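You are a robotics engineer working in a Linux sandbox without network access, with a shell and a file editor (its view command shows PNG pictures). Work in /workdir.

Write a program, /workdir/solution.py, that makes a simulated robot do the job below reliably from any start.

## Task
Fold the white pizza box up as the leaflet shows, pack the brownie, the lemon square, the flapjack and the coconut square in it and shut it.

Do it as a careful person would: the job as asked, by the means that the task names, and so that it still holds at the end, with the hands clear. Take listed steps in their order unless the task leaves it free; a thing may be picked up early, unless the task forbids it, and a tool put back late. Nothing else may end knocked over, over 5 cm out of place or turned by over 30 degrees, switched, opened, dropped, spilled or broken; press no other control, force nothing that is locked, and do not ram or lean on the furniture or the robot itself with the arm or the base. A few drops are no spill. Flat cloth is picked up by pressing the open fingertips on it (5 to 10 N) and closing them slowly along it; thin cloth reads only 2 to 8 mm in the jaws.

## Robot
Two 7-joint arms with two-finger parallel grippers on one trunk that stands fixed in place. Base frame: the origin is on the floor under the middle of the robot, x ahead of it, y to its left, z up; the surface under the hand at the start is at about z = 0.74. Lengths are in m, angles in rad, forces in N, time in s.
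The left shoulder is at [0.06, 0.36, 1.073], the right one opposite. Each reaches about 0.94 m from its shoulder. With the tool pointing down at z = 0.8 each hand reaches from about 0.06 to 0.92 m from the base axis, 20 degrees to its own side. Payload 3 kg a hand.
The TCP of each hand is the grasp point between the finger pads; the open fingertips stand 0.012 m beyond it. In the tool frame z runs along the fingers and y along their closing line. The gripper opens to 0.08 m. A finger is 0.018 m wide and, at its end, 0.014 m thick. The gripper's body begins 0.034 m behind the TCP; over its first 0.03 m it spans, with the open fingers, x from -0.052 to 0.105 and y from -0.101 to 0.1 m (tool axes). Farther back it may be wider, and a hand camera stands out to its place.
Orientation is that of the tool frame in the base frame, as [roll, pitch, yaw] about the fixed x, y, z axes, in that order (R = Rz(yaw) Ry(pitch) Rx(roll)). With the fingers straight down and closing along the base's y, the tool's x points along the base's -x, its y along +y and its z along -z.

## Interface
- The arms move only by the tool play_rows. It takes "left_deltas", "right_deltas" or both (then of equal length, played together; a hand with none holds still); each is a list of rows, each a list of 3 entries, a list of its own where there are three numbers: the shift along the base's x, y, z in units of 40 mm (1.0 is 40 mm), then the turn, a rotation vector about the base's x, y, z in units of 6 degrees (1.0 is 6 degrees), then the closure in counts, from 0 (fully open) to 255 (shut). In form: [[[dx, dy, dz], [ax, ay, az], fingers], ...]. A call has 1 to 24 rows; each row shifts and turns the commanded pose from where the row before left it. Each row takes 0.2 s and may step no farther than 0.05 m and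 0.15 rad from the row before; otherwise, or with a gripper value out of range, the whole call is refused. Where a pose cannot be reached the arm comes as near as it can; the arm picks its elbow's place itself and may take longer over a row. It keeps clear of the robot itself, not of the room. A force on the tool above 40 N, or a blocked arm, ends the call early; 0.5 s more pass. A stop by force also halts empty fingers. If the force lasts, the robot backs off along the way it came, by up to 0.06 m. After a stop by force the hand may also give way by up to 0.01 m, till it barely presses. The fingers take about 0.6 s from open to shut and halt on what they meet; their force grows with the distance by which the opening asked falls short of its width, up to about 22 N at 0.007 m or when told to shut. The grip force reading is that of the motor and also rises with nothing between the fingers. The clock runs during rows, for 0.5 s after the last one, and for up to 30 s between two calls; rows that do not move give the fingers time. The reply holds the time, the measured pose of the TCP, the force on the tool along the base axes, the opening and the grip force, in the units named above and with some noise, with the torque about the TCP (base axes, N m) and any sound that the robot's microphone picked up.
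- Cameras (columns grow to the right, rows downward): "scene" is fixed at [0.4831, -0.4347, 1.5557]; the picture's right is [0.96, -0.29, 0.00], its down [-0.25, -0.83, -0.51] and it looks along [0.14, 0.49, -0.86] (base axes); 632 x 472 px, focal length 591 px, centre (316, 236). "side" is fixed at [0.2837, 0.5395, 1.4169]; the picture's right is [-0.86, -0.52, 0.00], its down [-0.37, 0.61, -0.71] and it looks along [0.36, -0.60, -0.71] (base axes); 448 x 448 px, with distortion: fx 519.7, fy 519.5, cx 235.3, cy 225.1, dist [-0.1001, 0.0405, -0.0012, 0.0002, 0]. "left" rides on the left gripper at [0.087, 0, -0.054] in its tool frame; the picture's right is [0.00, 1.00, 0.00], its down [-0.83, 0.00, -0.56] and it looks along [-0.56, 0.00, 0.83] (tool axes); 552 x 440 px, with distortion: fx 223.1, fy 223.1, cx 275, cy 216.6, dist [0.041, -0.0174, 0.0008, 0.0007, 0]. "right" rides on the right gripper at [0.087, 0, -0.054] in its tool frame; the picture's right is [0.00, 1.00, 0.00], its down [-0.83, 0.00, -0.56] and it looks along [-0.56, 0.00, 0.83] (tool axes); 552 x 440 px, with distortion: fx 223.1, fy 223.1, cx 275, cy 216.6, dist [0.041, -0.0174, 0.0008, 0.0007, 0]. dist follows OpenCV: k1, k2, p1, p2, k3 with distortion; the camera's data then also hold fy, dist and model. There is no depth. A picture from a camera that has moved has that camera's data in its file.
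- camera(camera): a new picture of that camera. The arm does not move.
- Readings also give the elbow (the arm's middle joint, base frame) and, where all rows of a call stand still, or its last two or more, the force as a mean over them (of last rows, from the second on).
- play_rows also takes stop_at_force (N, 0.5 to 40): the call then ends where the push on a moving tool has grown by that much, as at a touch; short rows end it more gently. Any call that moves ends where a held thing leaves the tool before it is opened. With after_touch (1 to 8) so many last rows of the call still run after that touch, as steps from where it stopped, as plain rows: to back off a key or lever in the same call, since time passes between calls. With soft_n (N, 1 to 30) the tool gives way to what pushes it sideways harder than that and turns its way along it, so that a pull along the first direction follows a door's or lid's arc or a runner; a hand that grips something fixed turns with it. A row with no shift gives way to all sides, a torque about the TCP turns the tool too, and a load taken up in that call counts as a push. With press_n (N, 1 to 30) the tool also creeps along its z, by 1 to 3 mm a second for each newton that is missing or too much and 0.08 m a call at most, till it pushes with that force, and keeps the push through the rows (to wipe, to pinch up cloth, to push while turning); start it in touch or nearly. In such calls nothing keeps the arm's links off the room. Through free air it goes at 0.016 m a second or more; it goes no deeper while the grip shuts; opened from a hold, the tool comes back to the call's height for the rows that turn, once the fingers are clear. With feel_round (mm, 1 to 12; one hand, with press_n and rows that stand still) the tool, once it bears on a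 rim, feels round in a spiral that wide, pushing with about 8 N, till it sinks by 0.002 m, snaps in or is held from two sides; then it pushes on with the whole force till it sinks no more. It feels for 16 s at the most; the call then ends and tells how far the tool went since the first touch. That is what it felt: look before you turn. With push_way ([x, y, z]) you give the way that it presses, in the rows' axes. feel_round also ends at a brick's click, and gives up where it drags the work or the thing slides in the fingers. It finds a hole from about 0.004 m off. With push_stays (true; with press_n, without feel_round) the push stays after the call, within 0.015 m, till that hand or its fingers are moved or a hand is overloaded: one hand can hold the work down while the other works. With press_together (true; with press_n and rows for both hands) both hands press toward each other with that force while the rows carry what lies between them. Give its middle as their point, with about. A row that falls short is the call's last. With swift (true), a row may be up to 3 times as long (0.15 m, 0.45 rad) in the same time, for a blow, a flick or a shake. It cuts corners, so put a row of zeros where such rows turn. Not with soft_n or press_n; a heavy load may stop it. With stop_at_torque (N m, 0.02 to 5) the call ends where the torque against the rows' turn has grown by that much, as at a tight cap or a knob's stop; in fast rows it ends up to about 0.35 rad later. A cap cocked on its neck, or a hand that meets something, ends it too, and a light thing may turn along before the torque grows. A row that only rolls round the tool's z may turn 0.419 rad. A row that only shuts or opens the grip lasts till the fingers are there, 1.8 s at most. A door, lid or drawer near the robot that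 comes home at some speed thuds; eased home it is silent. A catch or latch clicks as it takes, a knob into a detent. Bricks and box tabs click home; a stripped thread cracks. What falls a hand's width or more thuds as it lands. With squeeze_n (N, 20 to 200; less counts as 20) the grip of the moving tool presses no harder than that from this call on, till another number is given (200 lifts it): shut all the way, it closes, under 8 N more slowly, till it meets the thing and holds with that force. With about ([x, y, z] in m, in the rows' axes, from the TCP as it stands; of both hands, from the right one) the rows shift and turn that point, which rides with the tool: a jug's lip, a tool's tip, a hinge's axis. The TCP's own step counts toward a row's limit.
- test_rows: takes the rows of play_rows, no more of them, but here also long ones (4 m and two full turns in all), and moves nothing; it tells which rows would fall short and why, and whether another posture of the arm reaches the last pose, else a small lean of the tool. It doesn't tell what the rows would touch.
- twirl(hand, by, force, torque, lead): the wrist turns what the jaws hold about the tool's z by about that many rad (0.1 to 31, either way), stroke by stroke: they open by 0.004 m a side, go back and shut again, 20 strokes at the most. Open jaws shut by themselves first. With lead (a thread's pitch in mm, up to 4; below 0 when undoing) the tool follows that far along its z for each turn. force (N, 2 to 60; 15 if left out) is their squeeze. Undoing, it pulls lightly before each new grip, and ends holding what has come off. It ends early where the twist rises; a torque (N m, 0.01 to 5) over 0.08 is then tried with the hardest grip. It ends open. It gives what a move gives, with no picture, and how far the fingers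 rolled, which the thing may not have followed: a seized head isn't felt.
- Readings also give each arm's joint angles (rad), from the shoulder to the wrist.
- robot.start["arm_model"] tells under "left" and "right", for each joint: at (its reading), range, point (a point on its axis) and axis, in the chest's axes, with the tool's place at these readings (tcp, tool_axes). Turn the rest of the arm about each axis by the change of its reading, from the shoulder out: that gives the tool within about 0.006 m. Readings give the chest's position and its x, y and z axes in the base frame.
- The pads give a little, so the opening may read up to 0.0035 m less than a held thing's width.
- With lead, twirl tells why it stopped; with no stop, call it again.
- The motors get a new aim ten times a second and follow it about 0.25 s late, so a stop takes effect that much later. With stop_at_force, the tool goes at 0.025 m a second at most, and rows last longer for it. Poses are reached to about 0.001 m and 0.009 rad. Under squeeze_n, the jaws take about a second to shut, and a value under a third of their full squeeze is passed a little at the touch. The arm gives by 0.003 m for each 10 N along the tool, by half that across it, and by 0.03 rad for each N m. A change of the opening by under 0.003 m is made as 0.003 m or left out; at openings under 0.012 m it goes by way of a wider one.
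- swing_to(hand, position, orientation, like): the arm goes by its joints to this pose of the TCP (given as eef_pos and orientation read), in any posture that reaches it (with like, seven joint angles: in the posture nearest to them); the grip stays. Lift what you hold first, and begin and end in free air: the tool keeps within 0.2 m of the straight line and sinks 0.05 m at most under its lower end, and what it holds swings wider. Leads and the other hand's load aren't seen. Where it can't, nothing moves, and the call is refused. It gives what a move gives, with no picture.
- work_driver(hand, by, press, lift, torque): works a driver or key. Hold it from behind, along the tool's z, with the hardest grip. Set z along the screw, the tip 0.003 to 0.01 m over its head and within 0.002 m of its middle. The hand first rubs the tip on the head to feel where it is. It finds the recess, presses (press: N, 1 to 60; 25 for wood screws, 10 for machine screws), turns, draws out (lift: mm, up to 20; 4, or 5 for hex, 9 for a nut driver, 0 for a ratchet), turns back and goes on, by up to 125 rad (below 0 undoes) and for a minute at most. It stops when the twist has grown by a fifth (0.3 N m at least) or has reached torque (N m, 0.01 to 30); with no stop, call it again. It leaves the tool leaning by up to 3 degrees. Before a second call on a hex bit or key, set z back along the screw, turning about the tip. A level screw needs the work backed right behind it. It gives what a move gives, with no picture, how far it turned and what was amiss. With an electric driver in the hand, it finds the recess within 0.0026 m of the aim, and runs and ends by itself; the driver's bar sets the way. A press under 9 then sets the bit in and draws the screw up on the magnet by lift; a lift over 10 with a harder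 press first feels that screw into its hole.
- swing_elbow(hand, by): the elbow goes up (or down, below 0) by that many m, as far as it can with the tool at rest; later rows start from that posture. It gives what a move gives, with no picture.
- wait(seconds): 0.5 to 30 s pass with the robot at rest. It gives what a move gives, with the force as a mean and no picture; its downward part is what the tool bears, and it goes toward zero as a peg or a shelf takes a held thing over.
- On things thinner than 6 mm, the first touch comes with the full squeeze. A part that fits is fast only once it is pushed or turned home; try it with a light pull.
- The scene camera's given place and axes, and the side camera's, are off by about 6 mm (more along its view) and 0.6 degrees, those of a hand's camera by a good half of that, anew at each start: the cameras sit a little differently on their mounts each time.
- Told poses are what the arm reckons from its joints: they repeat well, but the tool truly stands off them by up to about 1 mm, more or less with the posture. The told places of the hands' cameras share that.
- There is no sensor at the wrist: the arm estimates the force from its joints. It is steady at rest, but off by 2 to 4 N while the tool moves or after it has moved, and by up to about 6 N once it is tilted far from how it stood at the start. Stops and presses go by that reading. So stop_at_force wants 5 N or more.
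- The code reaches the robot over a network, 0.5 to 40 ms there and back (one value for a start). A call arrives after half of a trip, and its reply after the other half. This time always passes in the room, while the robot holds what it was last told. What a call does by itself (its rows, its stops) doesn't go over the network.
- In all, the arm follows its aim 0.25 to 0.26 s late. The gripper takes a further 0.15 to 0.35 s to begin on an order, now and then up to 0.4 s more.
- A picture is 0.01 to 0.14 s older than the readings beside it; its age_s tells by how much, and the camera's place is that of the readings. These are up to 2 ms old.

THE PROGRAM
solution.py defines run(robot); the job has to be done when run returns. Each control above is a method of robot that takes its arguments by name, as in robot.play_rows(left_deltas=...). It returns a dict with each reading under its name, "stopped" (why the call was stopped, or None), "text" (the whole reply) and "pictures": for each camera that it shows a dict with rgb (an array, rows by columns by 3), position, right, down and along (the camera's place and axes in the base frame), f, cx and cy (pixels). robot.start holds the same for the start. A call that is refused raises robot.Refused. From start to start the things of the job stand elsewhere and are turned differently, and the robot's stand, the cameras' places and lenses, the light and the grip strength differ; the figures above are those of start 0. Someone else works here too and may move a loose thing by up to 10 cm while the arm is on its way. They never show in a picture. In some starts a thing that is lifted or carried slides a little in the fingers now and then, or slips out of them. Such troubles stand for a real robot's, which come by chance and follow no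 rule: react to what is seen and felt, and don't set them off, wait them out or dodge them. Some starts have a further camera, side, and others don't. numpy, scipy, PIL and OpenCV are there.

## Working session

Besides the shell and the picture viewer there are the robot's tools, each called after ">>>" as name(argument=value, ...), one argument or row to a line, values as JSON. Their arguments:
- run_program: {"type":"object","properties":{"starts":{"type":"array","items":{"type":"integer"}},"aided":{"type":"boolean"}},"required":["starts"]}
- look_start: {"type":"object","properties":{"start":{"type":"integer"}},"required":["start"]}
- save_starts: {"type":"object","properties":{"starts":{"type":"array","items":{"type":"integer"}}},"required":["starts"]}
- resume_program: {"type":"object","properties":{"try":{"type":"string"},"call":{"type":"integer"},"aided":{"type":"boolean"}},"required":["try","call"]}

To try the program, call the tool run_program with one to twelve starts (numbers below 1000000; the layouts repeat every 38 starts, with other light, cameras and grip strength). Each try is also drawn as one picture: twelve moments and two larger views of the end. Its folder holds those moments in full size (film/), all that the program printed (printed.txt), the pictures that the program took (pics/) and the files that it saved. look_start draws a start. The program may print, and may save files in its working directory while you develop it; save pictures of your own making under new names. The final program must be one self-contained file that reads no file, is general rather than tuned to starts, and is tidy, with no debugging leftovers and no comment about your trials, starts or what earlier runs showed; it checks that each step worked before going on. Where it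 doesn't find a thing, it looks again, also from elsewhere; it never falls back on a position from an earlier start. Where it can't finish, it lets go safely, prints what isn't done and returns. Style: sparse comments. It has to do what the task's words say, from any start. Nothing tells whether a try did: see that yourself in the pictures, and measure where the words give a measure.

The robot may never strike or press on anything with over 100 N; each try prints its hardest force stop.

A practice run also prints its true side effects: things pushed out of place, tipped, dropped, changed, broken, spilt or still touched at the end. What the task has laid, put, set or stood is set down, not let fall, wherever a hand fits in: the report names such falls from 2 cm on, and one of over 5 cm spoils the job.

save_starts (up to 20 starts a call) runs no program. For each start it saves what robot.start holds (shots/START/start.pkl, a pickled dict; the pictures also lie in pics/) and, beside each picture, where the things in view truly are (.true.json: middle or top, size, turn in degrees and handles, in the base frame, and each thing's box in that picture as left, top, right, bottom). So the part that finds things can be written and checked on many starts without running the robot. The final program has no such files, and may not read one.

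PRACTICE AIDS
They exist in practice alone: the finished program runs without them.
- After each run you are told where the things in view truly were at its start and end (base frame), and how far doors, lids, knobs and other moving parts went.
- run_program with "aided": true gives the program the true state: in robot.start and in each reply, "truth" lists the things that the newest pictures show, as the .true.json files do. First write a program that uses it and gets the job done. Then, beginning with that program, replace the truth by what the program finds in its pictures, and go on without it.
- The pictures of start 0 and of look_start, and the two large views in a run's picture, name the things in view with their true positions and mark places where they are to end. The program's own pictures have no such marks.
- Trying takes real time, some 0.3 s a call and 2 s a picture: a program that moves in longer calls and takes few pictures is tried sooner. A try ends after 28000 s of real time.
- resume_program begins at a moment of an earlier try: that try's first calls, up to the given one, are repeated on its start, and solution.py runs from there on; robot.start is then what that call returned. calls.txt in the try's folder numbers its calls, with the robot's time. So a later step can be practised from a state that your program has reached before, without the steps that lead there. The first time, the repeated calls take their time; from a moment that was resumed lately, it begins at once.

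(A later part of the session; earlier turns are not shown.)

```bash
cd /workdir && cat src/see.py
```

```text
TABLE = 0.74


def blank_panels():
    """Name: (parent, point of the crease, direction when flat, convex outline) for each panel."""
    def band(half, first, last):
        return [(-half, first), (half, first), (half, last), (-half, last)]

    panels = {'floor': (None, (0, 0), EY, band(0.0817, -0.0867, 0.0867)),
              'front': ('floor', (0, 0.0867), EY, band(0.0817, 0.0867, 0.1347)),
              'top': ('front', (0, 0.1347), EY, band(0.078, 0.1347, 0.1413)),
              'inner': ('top', (0, 0.1413), EY, band(0.078, 0.1413, 0.1865)),
              'back': ('floor', (0, -0.0867), -EY, band(0.0817, -0.0867, -0.1347)),
              'lid': ('back', (0, -0.1347), -EY, band(0.077, -0.1347, -0.2976)),
              'flap': ('lid', (0, -0.2976), -EY, [(-0.072, -0.2976), (0.072, -0.2976), (0.061, -0.3376), (-0.061, -0.3376)])}
    for where, side in (('near', -1), ('far', 1)):
        parts = {'side': ('floor', (0.0817, 0), side * EX, [(0.0817, -0.083), (0.1297, -0.083), (0.1297, 0.083), (0.0817, 0.083)]),
                 'front ear': (where + ' side', (0, 0.083), EY,
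                               [(0.0845, 0.083), (0.128, 0.083), (0.128, 0.123), (0.118, 0.1425), (0.0845, 0.1425)]),
                 'back ear': (where + ' side', (0, -0.083), -EY,
                              [(0.0845, -0.083), (0.128, -0.083), (0.128, -0.119), (0.118, -0.138), (0.0845, -0.138)]),
                 'tab': ('inner', (0, 0.1865), EY, [(0.027, 0.1865), (0.060, 0.1865), (0.060, 0.1898), (0.027, 0.1898)]),
                 'wing': ('lid', (0.077, 0), side * EX,
                          [(0.077, -0.139), (0.094, -0.147), (0.1015, -0.157), (0.117, -0.184), (0.117, -0.276), (0.077, -0.290)])}
        for name, (parent, crease, out, outline) in parts.items():
            panels[f'{where} {name}'] = parent, (side * crease[0], crease[1]), out, [(side * x, y) for x, y in outline]
    return panels


class Blank:
    """The shape of the box, with points spread along the edges of its panels."""

    def __init__(self):
        self.panels = blank_panels()
        self.names = list(self.panels)
        self.bounds, points, normals, owners = [], [], [], []
        for index, (*_, outline) in enumerate(self.panels.values()):
            corners = np.column_stack([outline, np.full(len(outline), CARD / 2)])
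            bounds = []
            for first, last in zip(corners, np.roll(corners, -1, 0)):
                length = np.linalg.norm(last - first)
                normal = np.cross(last - first, EZ) / length
                normal *= np.sign(normal @ (first - corners.mean(0)))
                bounds.append((*normal, normal @ first))
                count = int(length / 0.007)
                points += [first + (last - first) * (part + 0.5) / count for part in range(count)]
                normals += [normal] * count
                owners += [index] * count
            self.bounds.append(np.array(bounds))
        self.points, self.normals, self.owners = np.array(points), np.array(normals), np.array(owners)
        self.cut = ~self.covers(self.points + 0.001 * self.normals)
        self.rim = ~self.covers(self.points + 0.005 * self.normals)

    def covers(self, points, margin=0.0):
        return np.any([(points @ bounds[:, :3].T < bounds[:, 3] + margin).all(-1) for bounds in self.bounds], 0)

    def fold(self, angles):
        """The turn and shift of each panel."""
        placed = {None: (np.eye(3), np.zeros(3))}
        for name, (parent, crease, out, _) in self.panels.items():
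            spin, shift = placed[parent]
            if angles.get(name):
                own, crease = turn(vec(out[1], -out[0], 0), angles[name]), vec(*crease, CARD / 2)
                spin, shift = spin @ own, shift + spin @ (crease - own @ crease)
            placed[name] = spin, shift
        return [np.array([placed[name][part] for name in self.names]) for part in (0, 1)]

    def first_hit(self, folded, eye, points):
        """How far along the way from the eye to each point the nearest panel lies."""
        nearest = np.full(len(points), np.inf)
        for spin, shift, bounds in zip(*folded, self.bounds):
            start, ways = (eye - shift) @ spin, (points - eye) @ spin
            parts = (CARD / 2 - start[2]) / np.where(np.abs(ways[:, 2]) > 1e-9, ways[:, 2], 1e-9)
            inside = ((start + parts[:, None] * ways) @ bounds[:, :3].T < bounds[:, 3]).all(1)
            nearest = np.where(inside & (parts > 0), np.minimum(nearest, parts), nearest)
        return nearest

    def place(self, folded, picked, points):
        owners = self.owners[picked]
        return np.einsum('nij,nj->ni', folded[0][owners], points) + folded[1][owners]

    def edges(self, folded, eye):
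        """The edge points that show as card against something else: indices, and places when flat."""
        spins = folded[0][self.owners]
        points = self.place(folded, slice(None), self.points)
        outward, sight = np.einsum('nij,nj->ni', spins, self.normals), eye - points
        sight /= np.linalg.norm(sight, axis=1)[:, None]
        facing = (spins[:, :, 2] * sight).sum(1)
        face = points + CARD / 2 * np.sign(facing)[:, None] * spins[:, :, 2]
        shown = (self.first_hit(folded, eye, points - 0.001 * outward) > 0.99) & (np.abs(facing) > 0.2)
        brown = self.cut & ((outward * sight).sum(1) > 0.5) & (points[:, 2] > 0.008)
        free = np.isinf(self.first_hit(folded, eye, face + 0.005 * outward)) & (self.cut | (points[:, 2] > 0.008))
        picked = np.flatnonzero(shown & (brown | free))
        return picked, self.points[picked] + CARD / 2 * np.sign(facing[picked])[:, None] * EZ


BLANK = Blank()


def frame(place, mirrored):
    """The axes and origin of the work frame for a box at (x, y, yaw)."""
    return turn(EZ, place[2]) @ np.diag([1.0, -1.0 if mirrored else 1.0, 1.0]), vec(*place[:2], TABLE)


def sample(image, pixels):
    columns, rows = np.moveaxis(pixels, -1, 0)
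    return ndimage.map_coordinates(image, [rows, columns], order=1, mode='nearest')


class View:
    """A picture of a hand camera."""

    def __init__(self, picture, arm, mount, opening=0.08):
        self.picture, self.arm, self.sway = picture, arm, np.zeros(3)
        self.told = np.column_stack([picture[key] for key in ('right', 'down', 'along')])
        self.set_mount(mount)
        self.rgb = cv2.GaussianBlur(picture['rgb'].astype(np.float32), (0, 0), 0.7)
        red, green, blue = np.moveaxis(np.log(self.rgb + 4), 2, 0)
        self.colours = np.dstack([green - red, green - blue, (red + green + blue) / 3])
        self.pale = np.minimum(np.minimum(red, green), blue) - (green - red)
        rows, columns = np.indices(red.shape)
        x, y = np.abs(columns - picture['cx']) / picture['f'], (rows - picture['cy']) / picture['f']
        self.clear = (y < np.where(x > (opening / 2 - 0.005) / 0.105, 0.25, 0.82)).astype(np.float32)
        self.clear[:4] = self.clear[:, :4] = self.clear[:, -4:] = 0
        self.tints = self.card = None

    def set_mount(self, mount):
        self.eye = np.array(self.picture['position']) + self.told @ mount[:3] + self.sway
        self.axes = self.told @ Rotation.from_rotvec(mount[3:]).as_matrix()

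    def set_white(self, white):
        """Gives each pixel its colour against the card's, and its likeness to card."""
        self.tints = self.colours - white
        alike = np.clip(1.25 - np.hypot(self.tints[..., 0], 0.6 * self.tints[..., 1]) / 0.085, 0, 1)
        glare = np.clip((self.rgb.min(2) - 222) / 15, 0, 1)
        self.card = np.maximum(alike * np.clip((self.tints[..., 2] + 1.3) / 0.4, 0, 1), glare)

    def project(self, points):
        x, y, depth = np.moveaxis((points - self.eye) @ self.axes, -1, 0)
        x, y = (np.clip(value / np.maximum(depth, 0.01), -1.6, 1.6) for value in (x, y))
        k1, k2, p1, p2, k3 = self.picture.get('dist', np.zeros(5))
        square = x * x + y * y
        scale = 1 + square * (k1 + square * (k2 + square * k3))
        x, y = x * scale + 2 * p1 * x * y + p2 * (square + 2 * x * x), y * scale + p1 * (square + 2 * y * y) + 2 * p2 * x * y
        return np.stack([self.picture['f'] * x + self.picture['cx'],
                         self.picture.get('fy', self.picture['f']) * y + self.picture['cy']], -1)

    def locate(self, pixel, height):
        """Roughly the point at this height over the table that a pixel shows."""
        ray = self.axes @ vec(*(pixel - vec(self.picture['cx'], self.picture['cy'])), self.picture['f'])
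        return self.eye + ray * (TABLE + height - self.eye[2]) / min(ray[2], -1)

    def shows(self, pixels):
        return sample(self.clear, pixels) > 0.99

    def colour_at(self, points):
        pixels = self.project(points)
        return np.column_stack([sample(self.colours[..., part], pixels[self.shows(pixels)]) for part in range(3)])


STEP = 0.004
GRID = np.stack(np.meshgrid(np.arange(0.1, 1.2, STEP), np.arange(-0.95, 0.95, STEP), indexing='ij'), -1)


def plan_view(view, image, height=0.0):
    """The image as laid out on a level plane, with NaN where the view doesn't show it."""
    pixels = view.project(np.dstack([GRID, np.full(GRID.shape[:2], TABLE + height)]))
    return np.where(view.shows(pixels), sample(image, pixels), np.nan)


class Box:
    """Where the box is and how far its creases are folded, as the pictures show."""

    def __init__(self):
        self.place, self.mirrored = vec(0.6, 0, 0), False
        self.angles = dict.fromkeys(BLANK.names, 0.0)
        self.mounts = {'left': np.zeros(6), 'right': np.zeros(6)}
        self.whites = {}

    def to_base(self, points, place=None):
        axes, origin = frame(self.place if place is None else place, self.mirrored)
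        return origin + points @ axes.T

    def to_work(self, points):
        axes, origin = frame(self.place, self.mirrored)
        return (points - origin) @ axes

    def search(self, views, yaws, mirrorings):
        """Tries the box's outline all over the table."""
        plans = [ndimage.uniform_filter(np.nan_to_num(plan, nan=-1e3), 2)
                 for plan in (plan_view(view, view.pale) for view in views)]
        first, size = np.round((vec(0.4, -0.5) - GRID[0, 0]) / STEP).astype(int), (100, 250)
        folded, best = BLANK.fold(self.angles), -np.inf
        outlines = []
        for view in views:
            eye = self.to_work(view.eye)
            picked, flat = BLANK.edges(folded, eye)
            picked, flat = picked[BLANK.rim[picked]][::2], flat[BLANK.rim[picked]][::2]
            pair = np.array([BLANK.place(folded, picked, flat + off * BLANK.normals[picked]) for off in (-0.007, 0.007)])
            outlines.append(eye + (pair - eye) * eye[2] / (eye[2] - pair[..., 2:]))
        for mirrored in mirrorings:
            for yaw in yaws:
                score = np.zeros(size)
                for plan, outline in zip(plans, outlines):
                    cells = first + np.round((outline @ frame((0, 0, yaw), mirrored)[0].T)[..., :2] / STEP).astype(int)
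                    for pair in cells.transpose(1, 0, 2):
                        inside, outside = (plan[row:row + size[0], column:column + size[1]] for row, column in pair)
                        if inside.shape == outside.shape == size:
                            score += np.clip(inside - outside, -0.3, 0.3) * (np.minimum(inside, outside) > 0)
                if score.max() > best:
                    best, cell = score.max(), first + np.unravel_index(score.argmax(), size)
                    self.place, self.mirrored = vec(*GRID[tuple(cell)], yaw), mirrored

    def learn_white(self, views):
        """Takes each camera's white from the flat blank."""
        spots = self.to_base(np.array([(x, y, CARD) for x in np.linspace(-0.06, 0.06, 7) for y in np.linspace(-0.27, 0.15, 22)]))
        for arm in self.mounts:
            colours = np.vstack([view.colour_at(spots) for view in views if view.arm == arm])
            if len(colours) < 20:
                colours = np.vstack([view.colour_at(spots) for view in views])
            self.whites[arm] = np.median(colours[colours[:, 2] <= np.percentile(colours[:, 2], 70)], 0)
        for view in views:
            view.set_white(self.whites[view.arm])

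    def outline(self):
        """Points on the edges that lie low, in the work frame."""
        points = BLANK.place(BLANK.fold(self.angles), slice(None), BLANK.points)
        return points[(points[:, 2] < 0.035) & (BLANK.rim | (np.abs(points[:, 0]) > 0.08))][::2]

    def cover(self, view):
        """The pixels that the box takes up, and a few more."""
        mask = np.zeros(view.clear.shape, np.uint8)
        for spin, shift, (*_, outline) in zip(*BLANK.fold(self.angles), BLANK.panels.values()):
            corners = view.project(self.to_base(shift + np.column_stack([outline, np.full(len(outline), CARD / 2)]) @ spin.T))
            cv2.fillConvexPoly(mask, np.round(corners).astype(np.int32), 1)
        return cv2.dilate(mask, np.ones((5, 5), np.uint8))

    def edges(self, view, folded):
        """The edge points that a view should show, with their pixels and outward normals."""
        picked, flat = BLANK.edges(folded, self.to_work(view.eye))
        normals = BLANK.normals[picked]
        pixels, along, out = (view.project(self.to_base(BLANK.place(folded, picked, flat + off)))
                              for off in (0, 0.001 * np.cross(normals, EZ), 0.001 * normals))
        across = (along - pixels)[:, ::-1] * vec(1, -1)
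        across *= (np.sign((across * (out - pixels)).sum(1)) / (np.linalg.norm(across, axis=1) + 1e-9))[:, None]
        shown = view.shows(pixels)
        return picked[shown], flat[shown], pixels[shown], across[shown]

    def contrast(self, views, angles):
        """For each edge point that should show, how clearly it does."""
        folded, found = BLANK.fold(angles), []
        for view in views:
            pixels, across = self.edges(view, folded)[2:]
            inside, outside = ([sample(view.card, pixels + side * off * across) for off in (1.5, 3)] for side in (-1, 1))
            found.append(np.max(inside, 0) - np.min(outside, 0))
        return np.concatenate(found)

    def scan(self, views, options):
        """Takes the one of these sets of angles that fits best."""
        self.angles.update(max(options, key=lambda option: (self.contrast(views, {**self.angles, **option}) - 0.4).sum()))

    def matches(self, view, folded, reach):
        """The edge points that a view should show, each with the nearest edge in the picture."""
        picked, flat, pixels, across = self.edges(view, folded)
        offsets = np.arange(-reach - 3, reach + 3.1, 0.5)
        lines, middles = pixels[:, None] + offsets[:, None] * across[:, None], offsets[2:-2]
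        card = sample(view.card, lines)
        drop = (card[:, :-4] - card[:, 4:]) * (np.abs(middles) <= reach)
        peak = middles[(drop * (1 - 0.4 * np.abs(middles) / reach)).argmax(1)]
        rgb = np.array([sample(view.rgb[..., part], lines) for part in range(3)])
        weights = ((rgb[..., :-4] - rgb[..., 4:]) ** 2).sum(0) * (np.abs(middles - peak[:, None]) < 2.1) + 1e-9
        targets = pixels + (weights @ middles / weights.sum(1))[:, None] * across
        good = drop.max(1) > 0.3
        return len(picked), (view, picked[good], flat[good], targets[good], across[good])

    def refine(self, views, reach, calibrate=False):
        """Draws the model onto the nearest edges; tells what share of it then lies on one."""
        expected, matches = zip(*[self.matches(view, BLANK.fold(self.angles), reach) for view in views])
        names = [name for name, angle in self.angles.items() if angle]
        arms = list(self.mounts) if calibrate else []
        # Value, expected value and spread of all that is fitted; a view's sway stands for the arm's own errors.
        parts = [(self.place, self.place, vec(0.02, 0.02, 6))]
        parts += [(vec(self.angles[name]), vec(self.angles[name]), vec(2.0)) for name in names]
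        parts += [(view.sway, np.zeros(3), np.full(3, 0.0005)) for view in views]
        parts += [(self.mounts[arm], np.zeros(6), np.repeat([0.003, 0.004], 3)) for arm in arms]
        start, prior, spread = map(np.concatenate, zip(*parts))
        cuts = np.cumsum([len(part[0]) for part in parts])[:-1]

        def misses(steps):
            values = iter(np.split(prior + steps * spread, cuts))
            self.place = next(values)
            self.angles.update({name: next(values)[0] for name in names})
            for view in views:
                view.sway = next(values)
            self.mounts.update({arm: next(values) for arm in arms})
            folded, out = BLANK.fold(self.angles), []
            for view, picked, flat, targets, across in matches:
                view.set_mount(self.mounts[view.arm])
                out.append(((view.project(self.to_base(BLANK.place(folded, picked, flat))) - targets) * across).sum(1))
            return np.concatenate(out)

        def robust(steps):
            off, scale = misses(steps), max(reach / 6, 0.5)
            return np.concatenate([np.sign(off) * np.sqrt(np.log1p((off / scale) ** 2)), steps])

        fit = optimize.least_squares(robust, (start - prior) / spread, max_nfev=8)
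        return (np.abs(misses(fit.x)) < 1.5).sum() / max(sum(expected), 1)
```

```bash
cd /workdir && cat src/room.py src/plan.py src/lid.py src/shut.py src/pack.py
```

```text
CAKE, CAKE_HEIGHT = 0.048, 0.022
# The top of each cake against the card's white: its range of hues, least saturation and range of brightness.
CAKE_COLOURS = {'brownie': (132, 170, 0.18, -3.0, -0.6), 'lemon square': (85, 107, 0.40, -1.4, 0.6),
                'flapjack': (114, 130, 0.30, -1.6, 0.4), 'coconut square': (175, 225, 0.14, -1.0, 0.6)}
FAN = np.array([(cos(angle), sin(angle)) for angle in range(0, 360, 15)])
CAKE_POINTS = np.array([(*(0.020 * vec(x, y) + (0.004 - bevel) * way), z)
                        for x in (-1, 1) for y in (-1, 1) for way in FAN[::2] if way[0] * x > -0.01 and way[1] * y > -0.01
                        for bevel, z in ((0.001, 0), (0, 0.002), (0, CAKE_HEIGHT - 0.002), (0.002, CAKE_HEIGHT))])


def patches(mask, least):
    """The connected parts of a mask that have at least so many pixels."""
    labels, count = ndimage.label(mask)
    return [labels == index for index in np.flatnonzero(np.bincount(labels.ravel())[1:] >= least) + 1]


def hull(mask):
    return cv2.fillConvexPoly(np.zeros(mask.shape, np.uint8), cv2.convexHull(cv2.findNonZero(mask.astype(np.uint8))), 1) > 0


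def cake_mask(view, name):
    """The pixels of a cake's colour, with the darker sides next to them."""
    across, along, brightness = np.moveaxis(view.tints, 2, 0)
    hue, saturation = np.degrees(np.arctan2(along, across)) % 360, np.hypot(across, along)
    seeds = np.zeros(hue.shape, int)
    for label, (first, last, least, darkest, brightest) in enumerate(CAKE_COLOURS.values(), 1):
        alike = (hue > first) & (hue < last) & (saturation > least) & (brightness > darkest) & (brightness < brightest)
        seeds[ndimage.binary_opening(alike, np.ones((4, 4)))] = label
    away, nearest = ndimage.distance_transform_edt(seeds == 0, return_indices=True)
    warmth = saturation * (hue > 85) * (hue < 225) / np.where(hue > 170, 0.12, 0.22) + np.maximum(-0.9 - brightness, 0) / 0.7
    mask = (seeds[tuple(nearest)] == list(CAKE_COLOURS).index(name) + 1) & (away < 25) & (warmth > 1)
    mask = ndimage.binary_opening(ndimage.binary_closing(mask), np.ones((3, 3)))
    # Blur makes a dark thing look smaller.
    return (ndimage.binary_dilation(mask, np.ones((3, 3))) if name == 'brownie' else mask) & (view.clear > 0)


def fit_cake(shapes, height):
    """The misfit, foot and yaw of the cake that has these outlines; two views also give its height."""
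    pixels = [np.argwhere(shape)[:, ::-1] for _, shape in shapes]
    extents = [(points @ FAN.T).max(0) + 0.3 for points in pixels]
    start = shapes[0][0].locate(pixels[0].mean(0), height + CAKE_HEIGHT / 2)
    scales = [(start - view.eye) @ view.axes[:, 2] / view.picture['f'] for view, _ in shapes]
    if not 0.03 < np.ptp(pixels[0], axis=0).max() * scales[0] < 0.11:
        return np.inf, start, 0.0

    def foot(values):
        return vec(*values[:2], TABLE + height + values[2] * (len(shapes) > 1))

    def misses(values):
        points = foot(values) + CAKE_POINTS @ turn(EZ, values[3]).T
        return np.concatenate([((view.project(points) @ FAN.T).max(0) - extent) * scale
                               for (view, _), extent, scale in zip(shapes, extents, scales)])

    fit = min((optimize.least_squares(misses, [*start[:2], 0, yaw], x_scale=[1, 1, 1, 2000], loss='soft_l1', f_scale=0.001,
                                      max_nfev=15) for yaw in (0, 30, 60)), key=lambda fit: fit.cost)
    return np.abs(fit.fun).mean(), foot(fit.x), (fit.x[3] + 45) % 90 - 45


def sightings(view, name, height=0.006):
    """(misfit, foot, yaw, outline) of all in a view that looks like this cake, the likeliest first."""
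    found = []
    for patch in patches(cake_mask(view, name), 80):
        shape = hull(patch)
        ring = cv2.dilate(shape.astype(np.uint8), np.ones((9, 9), np.uint8)) > cv2.dilate(shape.astype(np.uint8), None)
        if patch.sum() > 0.7 * shape.sum() and np.percentile(view.tints[ring, 2], 60) > -0.9:
            misfit, foot, yaw = fit_cake([(view, shape)], height)
            found.append((misfit + 0.003 * (view.clear[ring] == 0).mean(), foot, yaw, (view, shape)))
    return sorted((sighting for sighting in found if sighting[0] < 0.004), key=lambda sighting: sighting[0])


def distances(mask):
    """Each cell's distance from the mask, negative within it."""
    return (ndimage.distance_transform_edt(~mask) - ndimage.distance_transform_edt(mask)) * STEP


class Room:
    """Where the cakes are, and how far each spot of the table is from its edge and from the things on it."""

    def __init__(self):
        self.cakes, self.low = {}, np.zeros(GRID.shape[:2], bool)
        self.to_edge = self.to_any = self.to_tall = None

    def find_cakes(self, views, names):
        for name in names:
            found = [sighting for view in views for sighting in sightings(view, name) if sighting[0] < 0.002]
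            self.cakes.pop(name, None)
            if found:
                self.cakes[name] = min(found, key=lambda sighting: sighting[0])[1:3]

    def chart(self, views, box):
        green, wood, card, seen = np.zeros((4, *GRID.shape[:2]), bool)
        for view in views:
            across, along, brightness = np.moveaxis(cv2.GaussianBlur(view.tints, (0, 0), 0.8), 2, 0)
            images = (np.hypot(across - 0.1, 0.6 * (along - 0.055)) < 0.055) & (brightness > -1.0), \
                     (np.hypot(across + 0.21, 0.6 * (along - 0.3)) < 0.1) & (brightness > -1.0), box.cover(view), view.clear
            for layer, image in zip((green, wood, card, seen), images):
                layer |= plan_view(view, image.astype(np.float32)) > 0.5
        tops = [hull(np.any(parts, 0)) for parts in (patches(ndimage.binary_opening(green, iterations=2), 300),
                                                     patches(ndimage.binary_opening(wood, iterations=2), 2500)) if parts]
        if not tops:
            raise Trouble('the table is not in sight')
        table = ndimage.binary_closing(np.any(tops, 0), np.ones((7, 7)))
        things = ndimage.binary_opening(table & ~(green | card | (wood & ~tops[0])), np.ones((3, 3)))
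        for foot, _ in self.cakes.values():
            self.low |= np.linalg.norm(GRID - foot[:2], axis=2) < 0.072
        tall = ndimage.binary_opening(things & ~self.low, np.ones((4, 4))) | (~seen & (GRID[..., 0] > 0.5))
        self.to_edge, self.to_any, self.to_tall = -distances(table), distances(things | tall), distances(tall)


BODY = np.array([(x, y, -0.046) for x in (-0.03, 0.03) for y in (-0.1, -0.05, 0.05, 0.1)]
                + [(x, y, z) for x, z in ((-0.052, -0.058), (0.07, -0.054), (0.105, -0.054), (0.117, -0.073))
                   for y in (-0.04, 0, 0.04)])


def hand_points(tip, axes, grip=OPEN):
    half = 0.04 * (1 - grip / 255)
    fingers = [(x, side * (half + out), z) for x in (-0.009, 0.009) for side in (-1, 1)
               for out, z in ((0, 0), (FINGER, 0), (0.026, -0.025))]
    return tip + np.vstack([fingers, BODY]) @ axes.T


def spare_reach(arm, tips, way):
    """How much farther the arm could stretch with its fingers pointing along `way`."""
    wrists = tips - 0.222 * way - SHOULDERS[arm]
    along = wrists @ way
    return 0.715 - np.hypot(along, np.linalg.norm(wrists - along[..., None] * way, axis=-1) - 0.088)


class Stage:
    """What a part of the job needs: room for the hands' outermost poses, and table under the spots that bear on it."""

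    def __init__(self, poses, spots):
        self.poses, self.spots = poses, np.array([(x, y, 0) for x, y in spots])
        points = np.vstack([hand_points(*pose) for _, pose in poses])
        self.low, self.high = points[points[:, 2] < 0.038], points[points[:, 2] < 0.14]

    def margins(self, room, box, spots, yaw):
        """The least margin that is left with the box at each of these spots."""
        axes = frame((0, 0, yaw), box.mirrored)[0]

        def least(field, points):
            cells = np.round((spots[:, None] + (points @ axes.T)[:, :2] - GRID[0, 0]) / STEP).astype(int)
            return field[tuple(np.moveaxis(np.clip(cells, 0, np.array(field.shape) - 1), 2, 0))].min(1)

        origins = np.column_stack([spots, np.full(len(spots), TABLE)])
        reaches = [spare_reach(arm_of(hand, box.mirrored), origins + axes @ tip, axes @ posture[:, 2]) - 0.007
                   for hand, (tip, posture, *_) in self.poses]
        return np.min([least(room.to_any, np.vstack([self.low, box.outline()])) - 0.004, least(room.to_tall, self.high) - 0.004,
                       least(room.to_edge, self.spots), *reaches], 0)


def best_place(room, box, stage, following):
    """Where the box should lie for a stage, and the margin there."""
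    spots = GRID[85:170:1, 140:305:2].reshape(-1, 2)
    best = -np.inf, None, None
    for yaw in range(-8, 9, 4):
        margins = np.minimum(stage.margins(room, box, spots, yaw), 0.02)
        likely = margins > margins.max() - 0.008
        scores = margins[likely] - 0.00025 * abs(yaw) - 0.01 * np.linalg.norm(spots[likely] - box.place[:2], axis=1)
        scores -= 0.03 * np.maximum(np.abs(spots[likely, 1]) - 0.04, 0)
        if following:
            scores += 0.1 * np.clip(following.margins(room, box, spots[likely], yaw), -0.03, 0.014)
        index = scores.argmax()
        best = max(best, (scores[index], margins[likely][index], vec(*spots[likely][index], yaw)), key=lambda entry: entry[0])
    return best[2], best[1]


def way_to(room, box, goal, handle):
    """The places by which the box is slid to its goal, bent round what stands in the way."""
    def way(bend, hurry):
        parts = np.linspace(0, 1, 4 + int(max(np.linalg.norm(goal[:2] - box.place[:2]) / 0.012, abs(goal[2] - box.place[2]) / 2.5)))
        return [box.place + (goal - box.place) * vec(part, part, part ** hurry) + 4 * part * (1 - part) * vec(*bend, 0)
                for part in parts[1:]]

    def score(option):
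        margins = [handle.margins(room, box, place[None, :2], place[2])[0] for place in way(*option)]
        return np.mean(np.minimum(np.array(margins) - 0.008, 0) ** 3) * 1e5 - 0.01 * np.hypot(*option[0]) - 1e-4 * (option[1] != 1)

    return way(*max((((x, y), hurry) for x in (0, -0.015, -0.03, -0.05) for y in (0, -0.02, 0.02) for hurry in (1, 0.5, 2)), key=score))


def slide(hands, box, way, handle):
    """Takes the box by an ear or a wall and slides it through these places."""
    hand, (tip, axes, grip) = handle.poses[0]
    hands.travel({hand: (tip, axes, grip)}, height=0.1)
    take_card(hands, {hand: (tip, axes)})
    turns = [hands.axes.T @ frame(place, box.mirrored)[0] for place in way]
    path = [(box.to_work(box.to_base(tip, place)), spin @ axes) for place, spin in zip(way, turns)]
    hands.follow(hand, path + [(*path[-1], grip)])
    box.place = way[-1]


FLOOR_SPOTS = [(x, y) for x in (-0.085, 0.085) for y in (-0.09, 0.09)]
EAR_HANDLE = Stage([(BACK, (vec(-0.104, -0.083, 0.03), posture(-EX), counts(0.04)))], [(0.0, -0.07)])
WALL_HANDLE = Stage([(FRONT, (vec(-0.0822, -0.02, 0.03), posture(EY), counts(0.03)))], [(0.0, -0.07)])
TRAY = Stage([item for side in (-1, 1) for end in (-1, 1) for item in ear_poses(side, end).items()]
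             + [(FRONT, side_pose(FRONT, side, 0, 0.007)) for side in (-1, 1)] + [(BACK, side_pose(BACK, 1, 40, 0.007))]
             + [(FRONT, before_edge(INNER_WALL)), (FRONT, ROLL_START)],
             FLOOR_SPOTS + [(-0.095, -0.205), (-0.095, 0.128), (0, 0.2)])
NEAR_RIM = Stage([item for name in ('near wing', 'flap') for item in (*bend_poses(name).items(), (FRONT, swung(name, SWING)))],
                 [(-0.105, -0.25), (-0.08, -0.09), (-0.08, 0.09), (-0.04, -0.325)])
FAR_RIM = Stage([*bend_poses('far wing').items(), (FRONT, swung('far wing', SWING)), (FRONT, LID_HOLDER),
                 *[(BACK, rim_pose(name, 17, 0.014)) for name in RIMS]], [(-0.05, -0.18), (-0.05, 0.09), (-0.05, -0.3)])
PACKING = Stage([(BACK, under_lid(7, 0.245)), (BACK, astride(22)), (FRONT, before(0.0836, 0.053, 40)), (FRONT, before(0.15, 0.09, 8)),
                 (FRONT, (vec(0.11, 0.052, 0.028), posture(EY, EY, 15), counts(0.04)))], FLOOR_SPOTS + [(-0.06, -0.3)])


RIMS = {'near wing': Panel(-0.077, -0.24, -EX, 0.04), 'far wing': Panel(0.077, -0.24, EX, 0.04),
        'flap': Panel(0.0, -0.2976, -EY, 0.04)}
SWING = 38
LID_HOLDER = vec(0, -0.168, 0.014), posture(EY, EY, 15), counts(0.056)


def swung(name, angle):
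    """The pose of the hand that holds a side wall, with the box swung up about the crease of a wing or the flap."""
    panel, wing = RIMS[name], name != 'flap'
    grip = vec(0.0822 if name == 'near wing' else -0.0822, -0.035, 0.028)
    pivot = panel.crease + (0.006 * panel.out - CARD / 2 * EZ if wing else 0)
    axis = np.cross(EZ, panel.out)
    return pivot + turn(axis, angle) @ (grip - pivot), turn(axis, angle if wing else angle / 3) @ posture(EY)


def bend_poses(name):
    """Where the hand that holds a wing or the flap down and the one that takes a side wall begin."""
    panel, wing = RIMS[name], name != 'flap'
    foot = 0.0145 if wing else 0.0093
    stand = panel.crease + (0.023 - foot) * panel.out + (0.0095 + foot * sin(15)) * EZ
    return {BACK: (stand, posture(-EY, panel.out, 15), SHUT if wing else counts(0.05)), FRONT: (*swung(name, 0), counts(0.03))}


def bend_rim(hands, name):
    """Starts the fold of a wing or the flap: it is held flat while the box is swung up about its crease."""
    hands.travel(bend_poses(name), height=0.09)
    hold_down(hands, BACK, 26)
    take_card(hands, {FRONT: swung(name, 0)})
    try:
        hands.follow(FRONT, [swung(name, angle) for angle in np.linspace(0, SWING, 11)])
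        hands.wait(1.0)
        note(hands, 'bent')
        hands.follow(FRONT, [swung(name, angle) for angle in np.linspace(SWING, 18, 4)])
    finally:
        hands.shift(BACK, 0.04 * EZ, step=0.01)
        hands.follow(FRONT, [swung(name, angle) for angle in (13, 8, 4, 1, 0)] + [(*swung(name, 0), counts(0.04))])


def rim_pose(name, angle, gap=0.0):
    """The pose that has a finger behind the free edge of a wing or the flap at `angle`."""
    panel, wing = RIMS[name], name != 'flap'
    aside = turn(EX, wing * np.interp(angle, [30, 100], [8, 15]))
    lean = np.interp(angle, [20, 50, 100, 160], [8, 15, 15, 5])
    corner = panel.point(angle, panel.length, CARD / 2) - 0.008 * panel.way(max(angle, 90 - lean)) - 0.026 * wing * EY
    corner += (gap - np.interp(angle, [90, 130], [0.003, 0])) * panel.out - np.interp(angle, [100, 160], [0, 0.004]) * EZ
    corner[2] = max(corner[2], 0.002 + 0.018 * sin(lean))
    return (corner + (-0.037 if wing else 0.009) * aside @ panel.way(-lean), aside @ posture(-EY, panel.out, lean),
            counts(0.074 if wing else 0.05))


def fold_rim(hands, name, top):
    """Folds a started wing or flap over, while the other hand holds the lid flat."""
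    hands.travel({BACK: rim_pose(name, 17, 0.014), FRONT: LID_HOLDER}, height=0.09)
    hold_down(hands, FRONT, 26)
    hands.follow(BACK, [rim_pose(name, 17, 0.005), rim_pose(name, 17), rim_pose(name, 21, -0.001)]
                 + [rim_pose(name, angle) for angle in np.linspace(27, top, int(top / 10))])
    hands.wait(1.5)
    note(hands, 'pressed')
    hands.follow(BACK, [rim_pose(name, angle, 0.003) for angle in np.linspace(top, top * 0.45, 4)[1:]]
                 + [(rim_pose(name, top * 0.4, 0.003)[0] + 0.05 * EZ,)])
    hands.follow(FRONT, [LID_HOLDER], step=0.01)


def behind(y, z, lean):
    """The pose that has the front corners of the back hand's fingertips at (y, z)."""
    return vec(0, y, z) - 0.009 * vec(0, cos(lean), sin(lean)), posture(-EY, -EY, lean), counts(0.06)


def before(y, z, lean):
    """The pose that has the inner corners of the front hand's fingertips at (y, z)."""
    return vec(0, y, z) + 0.009 * vec(0, cos(lean), -sin(lean)), posture(EY, EY, lean), counts(0.06)


def astride(lean):
    """The back hand's pose with its fingers on the box's back corner and its body over the lid."""
    along, ahead = vec(0, sin(lean), cos(lean)), vec(0, cos(lean), -sin(lean))
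    return vec(0, -0.0865, 0.0505) - 0.041 * along - 0.009 * ahead, posture(-EY, EY, lean)


def under_lid(angle, radius=0.194):
    return behind(-0.0867 - radius * cos(angle), radius * sin(angle), np.interp(angle, [8, 19, 50], [25, 40, 50]))


DOWN_THE_LID = [(-0.084, 0.15, 50), (-0.086, 0.115, 42), (-0.101, 0.095, 25), (-0.101, 0.036, 25)]


def stand_lid(hands, first):
    """Gets behind the lid, which rests above the angle `first`, and pushes the back wall upright."""
    hands.travel({BACK: under_lid(first, 0.245)}, height=0.23)
    hands.follow(BACK, [under_lid(first + 1, 0.205)] + [under_lid(angle) for angle in np.linspace(first + 6, 90, (96 - first) // 7)])
    note(hands, 'upright')
    hands.follow(BACK, [behind(*place) for place in DOWN_THE_LID], step=0.015)
    note(hands, 'back wall')


def raise_lid(hands, top=65):
    """Breaks the back crease in, so that the lid stays half raised."""
    hinge, wing, wall = vec(0, -0.0867, CARD / 2), vec(-0.0755, -0.24, 0.026), vec(0.0822, 0.052, 0.032)
    hands.travel({BACK: (wing, posture(-EY), counts(0.03)), FRONT: (wall, posture(EY, EY, 15), counts(0.03))})
    take_card(hands, {BACK: (wing, None), FRONT: (wall, None)})
    hands.shift(FRONT, -0.004 * EZ)

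    def pose(angle):
        return hinge + turn(-EX, angle) @ (wing - hinge), turn(-EX, angle / 3) @ posture(-EY)

    hands.follow(BACK, [pose(angle) for angle in np.linspace(0, top, 12)] + [pose(top)] * 4)
    note(hands, 'raised')
    hands.follow(BACK, [pose(angle) for angle in np.linspace(top, 33, 4)] + [(*pose(33), counts(0.03))])
    hands.shift(BACK, vec(0, 0.01, 0.06))
    stand_lid(hands, 7)
    hands.wait(1.0)
    hands.follow(BACK, [behind(*place) for place in DOWN_THE_LID[::-1]] + [under_lid(angle) for angle in (85, 70, 55, 40)]
                 + [under_lid(33), under_lid(30, 0.25)], step=0.03)
    hands.follow(FRONT, [(wall, None, counts(0.04))])
    hands.shift(FRONT, 0.06 * EZ, free=True)
    note(hands, 'half raised')


def shut_lid(hands):
    hands.travel({FRONT: before(0.0836, 0.063, 40)}, height=0.1)
    hands.shift(FRONT, -0.010 * EZ)
    hands.shift(FRONT, -0.002 * EZ - 0.002 * EY)
    hands.press(FRONT, 20)
    stand_lid(hands, 30)
    hands.follow(BACK, [behind(-0.0865, 0.036, 20), behind(-0.0865, 0.036, 0), behind(-0.0865, 0.024, 0)], step=0.006)
    note(hands, 'half shut')
    hands.follow(FRONT, [before(0.09, 0.064, 40), before(0.13, 0.08, 30), before(0.15, 0.09, 8)], step=0.01, free=True)
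    note(hands, 'free')
    hands.follow(BACK, [astride(0)], step=0.005)
    note(hands, 'lower')
    hands.follow(FRONT, [before(0.125, 0.068, 8)], free=True)
    hands.follow(FRONT, [before(0.10, 0.068, 8), before(0.087, 0.062, 8)], step=0.006)
    note(hands, 'touched')
    hands.follow(FRONT, [before(0.0735, 0.057, 8)], step=0.005)
    note(hands, 'pushed')
    for lean, y in ((11, 0.0735), (17, 0.0735), (22, 0.077), (22, 0.095)):
        hands.play({BACK: [astride(lean)] * 3, FRONT: [before(y, 0.057, 8)] * 3})
        note(hands, 'tuck', lean)
    hands.follow(FRONT, [before(0.12, 0.09, 8)], step=0.02)
    hands.follow(BACK, [(astride(20)[0] + vec(0, -0.015, 0.015), astride(10)[1]), (vec(0, -0.17, 0.1), posture(-EY))], step=0.01)
    note(hands, 'back off')


# Each cake's place on the floor, and whether the jaws close across the box there.
PLACES = {'brownie': (0.020, -0.051, True), 'lemon square': (-0.040, -0.022, False),
          'flapjack': (0.040, 0.020, False), 'coconut square': (-0.020, 0.042, True)}
PINCH_HEIGHT, PAD_MIDDLE = 0.0155, 0.0065
CAMERA_CORNERS = np.array([[0.105, 0, -0.054], [0.117, 0, -0.073]])


def pinch(point, yaw, lean):
    """The pose that has the pads on `point`; at yaw 0 the camera is on the near side, and the hand leans to it."""
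    axes = turn(EZ, yaw) @ posture(-EX, -EX, lean)
    return point + PAD_MIDDLE * axes[:, 2], axes


def parked(hands, hand):
    arm = hands.arm[hand]
    return hands.to_work(SHOULDERS[arm] + vec(0.42, 0, -0.06), posture(-EX))


def nearer_hand(hands, point):
    return min(hands.arm, key=lambda hand: np.linalg.norm(hands.origin + hands.axes @ point - SHOULDERS[hands.arm[hand]]))


def plan_pinch(hands, hand, foot, yaw):
    """The grip point, yaw and lean that reach a cake with the least lean."""
    yaw = (yaw + 45) % 90 - 45
    outward, roll = turn(EZ, yaw) @ EX, -outer_side(hand)[1]
    ways = [(0, lean, back) for lean, back in ((0, 0), (5, 0), (10, 0), (14, 0.002), (18, 0.004), (22, 0.006), (25, 0.008))]
    ways += [(180, -lean, back) for lean, back in ((20, 0.004), (26, 0.006), (32, 0.008), (38, 0.010), (44, 0.012))]
    for flip, lean, back in ways:
        point = foot + PINCH_HEIGHT * EZ - back * outward
        tip, axes = pinch(point, yaw + roll * flip, lean)
        if any(x < 0.092 and z < 0.055 for x, _, z in tip + CAMERA_CORNERS @ axes.T):
            continue
        poses = [pinch(point - 0.12 * outward + 0.1 * EZ, yaw + roll * part * flip, lean * part) for part in (0, 0.5, 1)]
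        if hands.reaches(hand, poses + [(tip + 0.004 * outward + rise * EZ, axes) for rise in (0.07, 0)]):
            return point, yaw + roll * flip, lean, back
    raise Trouble('a cake is out of reach')


def pack_cake(hands, name):
    foot, yaw = find_cake(hands, name)
    hand = nearer_hand(hands, foot)
    other = BACK if hand == FRONT else FRONT
    if np.linalg.norm(hands.at(other)[0] - parked(hands, other)[0]) > 0.01:
        hands.follow(other, [parked(hands, other)], free=True)
    point, yaw, lean, back = plan_pinch(hands, hand, foot, yaw)
    note(hands, name, hand, yaw, lean, back)
    staging = point - 0.12 * EX + 0.1 * EZ
    hands.follow(hand, [(*pinch(staging, yaw * part, lean * part), counts(0.066)) for part in (0.5, 1)]
                 + [pinch(point + 0.07 * EZ, yaw, lean)], free=True)
    snap(hands, hand)
    hands.follow(hand, [pinch(point + rise * EZ, yaw, lean) for rise in (0.03, 0.015, 0.005, 0)], free=True)
    hands.follow(hand, [(*pinch(point, yaw, lean), counts(0.046))])
    hands.follow(hand, [pinch(point + rise * EZ, yaw, lean) for rise in (0.003, 0.015)])
    snap(hands, hand)
    x, y, across = PLACES[name]
    end_yaw = -90 * outer_side(hand)[1] if across else 0
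    ahead = turn(EZ, end_yaw) @ EX * (-1 if lean < 0 else 1)
    reach, tilt = CAKE / 2 + back, abs(lean)

    def pivot(angle):
        """The grip point while the cake, which hangs at `angle`, turns down about its low edge."""
        slack = reach - reach * cos(angle) + PINCH_HEIGHT * sin(angle)
        return vec(x, y, CARD + reach * sin(angle) + PINCH_HEIGHT * cos(angle)) + (0.6 * slack - back) * ahead

    rise = 0.056 * EZ
    start, above = vec(*point[:2], CARD + PINCH_HEIGHT) + rise, pivot(tilt) + rise
    path = [pinch(start + (above - start) * part, yaw + (end_yaw - yaw) * part, lean * (1 - part)) for part in np.linspace(0, 1, 9)]
    hands.follow(hand, path, step=0.03)
    snap(hands, hand)
    path = [pinch(pivot(tilt) + part * rise, end_yaw, 0) for part in (0.6, 0.25, 0.08)]
    hands.follow(hand, path + [pinch(pivot(angle), end_yaw, 0) for angle in np.linspace(tilt, 0, 2 + int(tilt / 8))])
    hands.follow(hand, [(*pinch(pivot(0), end_yaw, 0), counts(0.055))])
    hands.shift(hand, 0.08 * EZ, step=0.02, free=True)
    snap(hands, hand)
    note(hands, name, 'packed', find_cake(hands, name))
```

```bash
cd /workdir; cat dev/l.sh dev/n.sh dev/ll.sh dev/last.py
```

```text
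#!/bin/bash
# l.sh RUN START FIRST LAST [width] [extra sed]
awk -v a=$3 -v b=$4 '($1+0>=a && $1+0<=b)' /workdir/runs/$(printf %03d $1)_start$2/log.txt | sed -E "s/ +box\[/ b[/; s/ +/ /g; s/\[ /[/g; s/\/[a-z_]+ / /; s/stopped in row ([0-9]+).*limit at ([0-9]+ N).* b\[/STOP r\1 \2 b[/; ${6:-s/bE[NF]=[0-9.]* //g; s/wing.=[0-9.]* //g}" | cut -c1-${5:-200}
#!/bin/bash
# n.sh [run] [pattern] : notes of all starts of a run
r=${1:-$(ls /workdir/runs | sort -n | tail -1 | cut -d_ -f1)}
for d in /workdir/runs/$(printf %03d $((10#$r)))_*; do echo "== $(basename $d)"; grep -E "${2:-^#}" $d/log.txt | cut -c1-${3:-210}; done
#!/bin/bash
# last run's log, compact
d=$(ls /workdir/runs | sort -n | tail -1); r=$((10#${d%%_*})); s=${d##*start}
/workdir/dev/l.sh $r $s ${1:-1} ${2:-999} ${3:-200} "${4:-s/[bf]E[NF]=[0-9.]* //g; s/\(b z[^)]*\)//; s/side.=[0-9.]* //g}"; grep -E '^# .*(EXC|TROUBLE)' /workdir/runs/$d/log.txt | cut -c1-250
import sys, glob, cv2, numpy as np, os
def lastrun(k=1): return sorted(glob.glob('/workdir/runs/*'), key=lambda p:int(os.path.basename(p).split('_')[0]))[-k]
if __name__=='__main__':
    a=sys.argv[1:]
    run=lastrun() if a[0]=='-' else glob.glob('/workdir/runs/%03d_*'%int(a[0]))[0]
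    fs=[f for f in sorted(glob.glob(run+'/pics/*.png')) if not os.path.basename(f).startswith('000')]
    cols=int(a[1]); sel=a[2] if len(a)>2 else ':'
    if len(a)>3 and a[3]!='-': fs=[f for f in fs if any(c in os.path.basename(f) for c in a[3].split(','))]
    fs=eval('fs[%s]'%sel) if ':' in sel else [fs[int(i)] for i in sel.split(',')]
    w=int(a[4]) if len(a)>4 else 552; h=w*440//552
    ims=[]
    for f in fs:
        im=cv2.imread(f)
        if 'left' in os.path.basename(f) or 'right' in os.path.basename(f): im=cv2.rotate(im,cv2.ROTATE_180)
        s=min(w/im.shape[1],h/im.shape[0]); im=cv2.resize(im,None,fx=s,fy=s,interpolation=cv2.INTER_AREA if s<1 else cv2.INTER_CUBIC)
        o=np.zeros((h,w,3),np.uint8); o[:im.shape[0],:im.shape[1]]=im[:h,:w]
        cv2.putText(o,os.path.basename(f)[:-4],(4,16),0,0.55,(0,0,255),2); ims.append(o)
    while len(ims)%cols: ims.append(ims[0]*0)
    cv2.imwrite('/workdir/pics/v.png',np.vstack([np.hstack(ims[j:j+cols]) for j in range(0,len(ims),cols)]))
```

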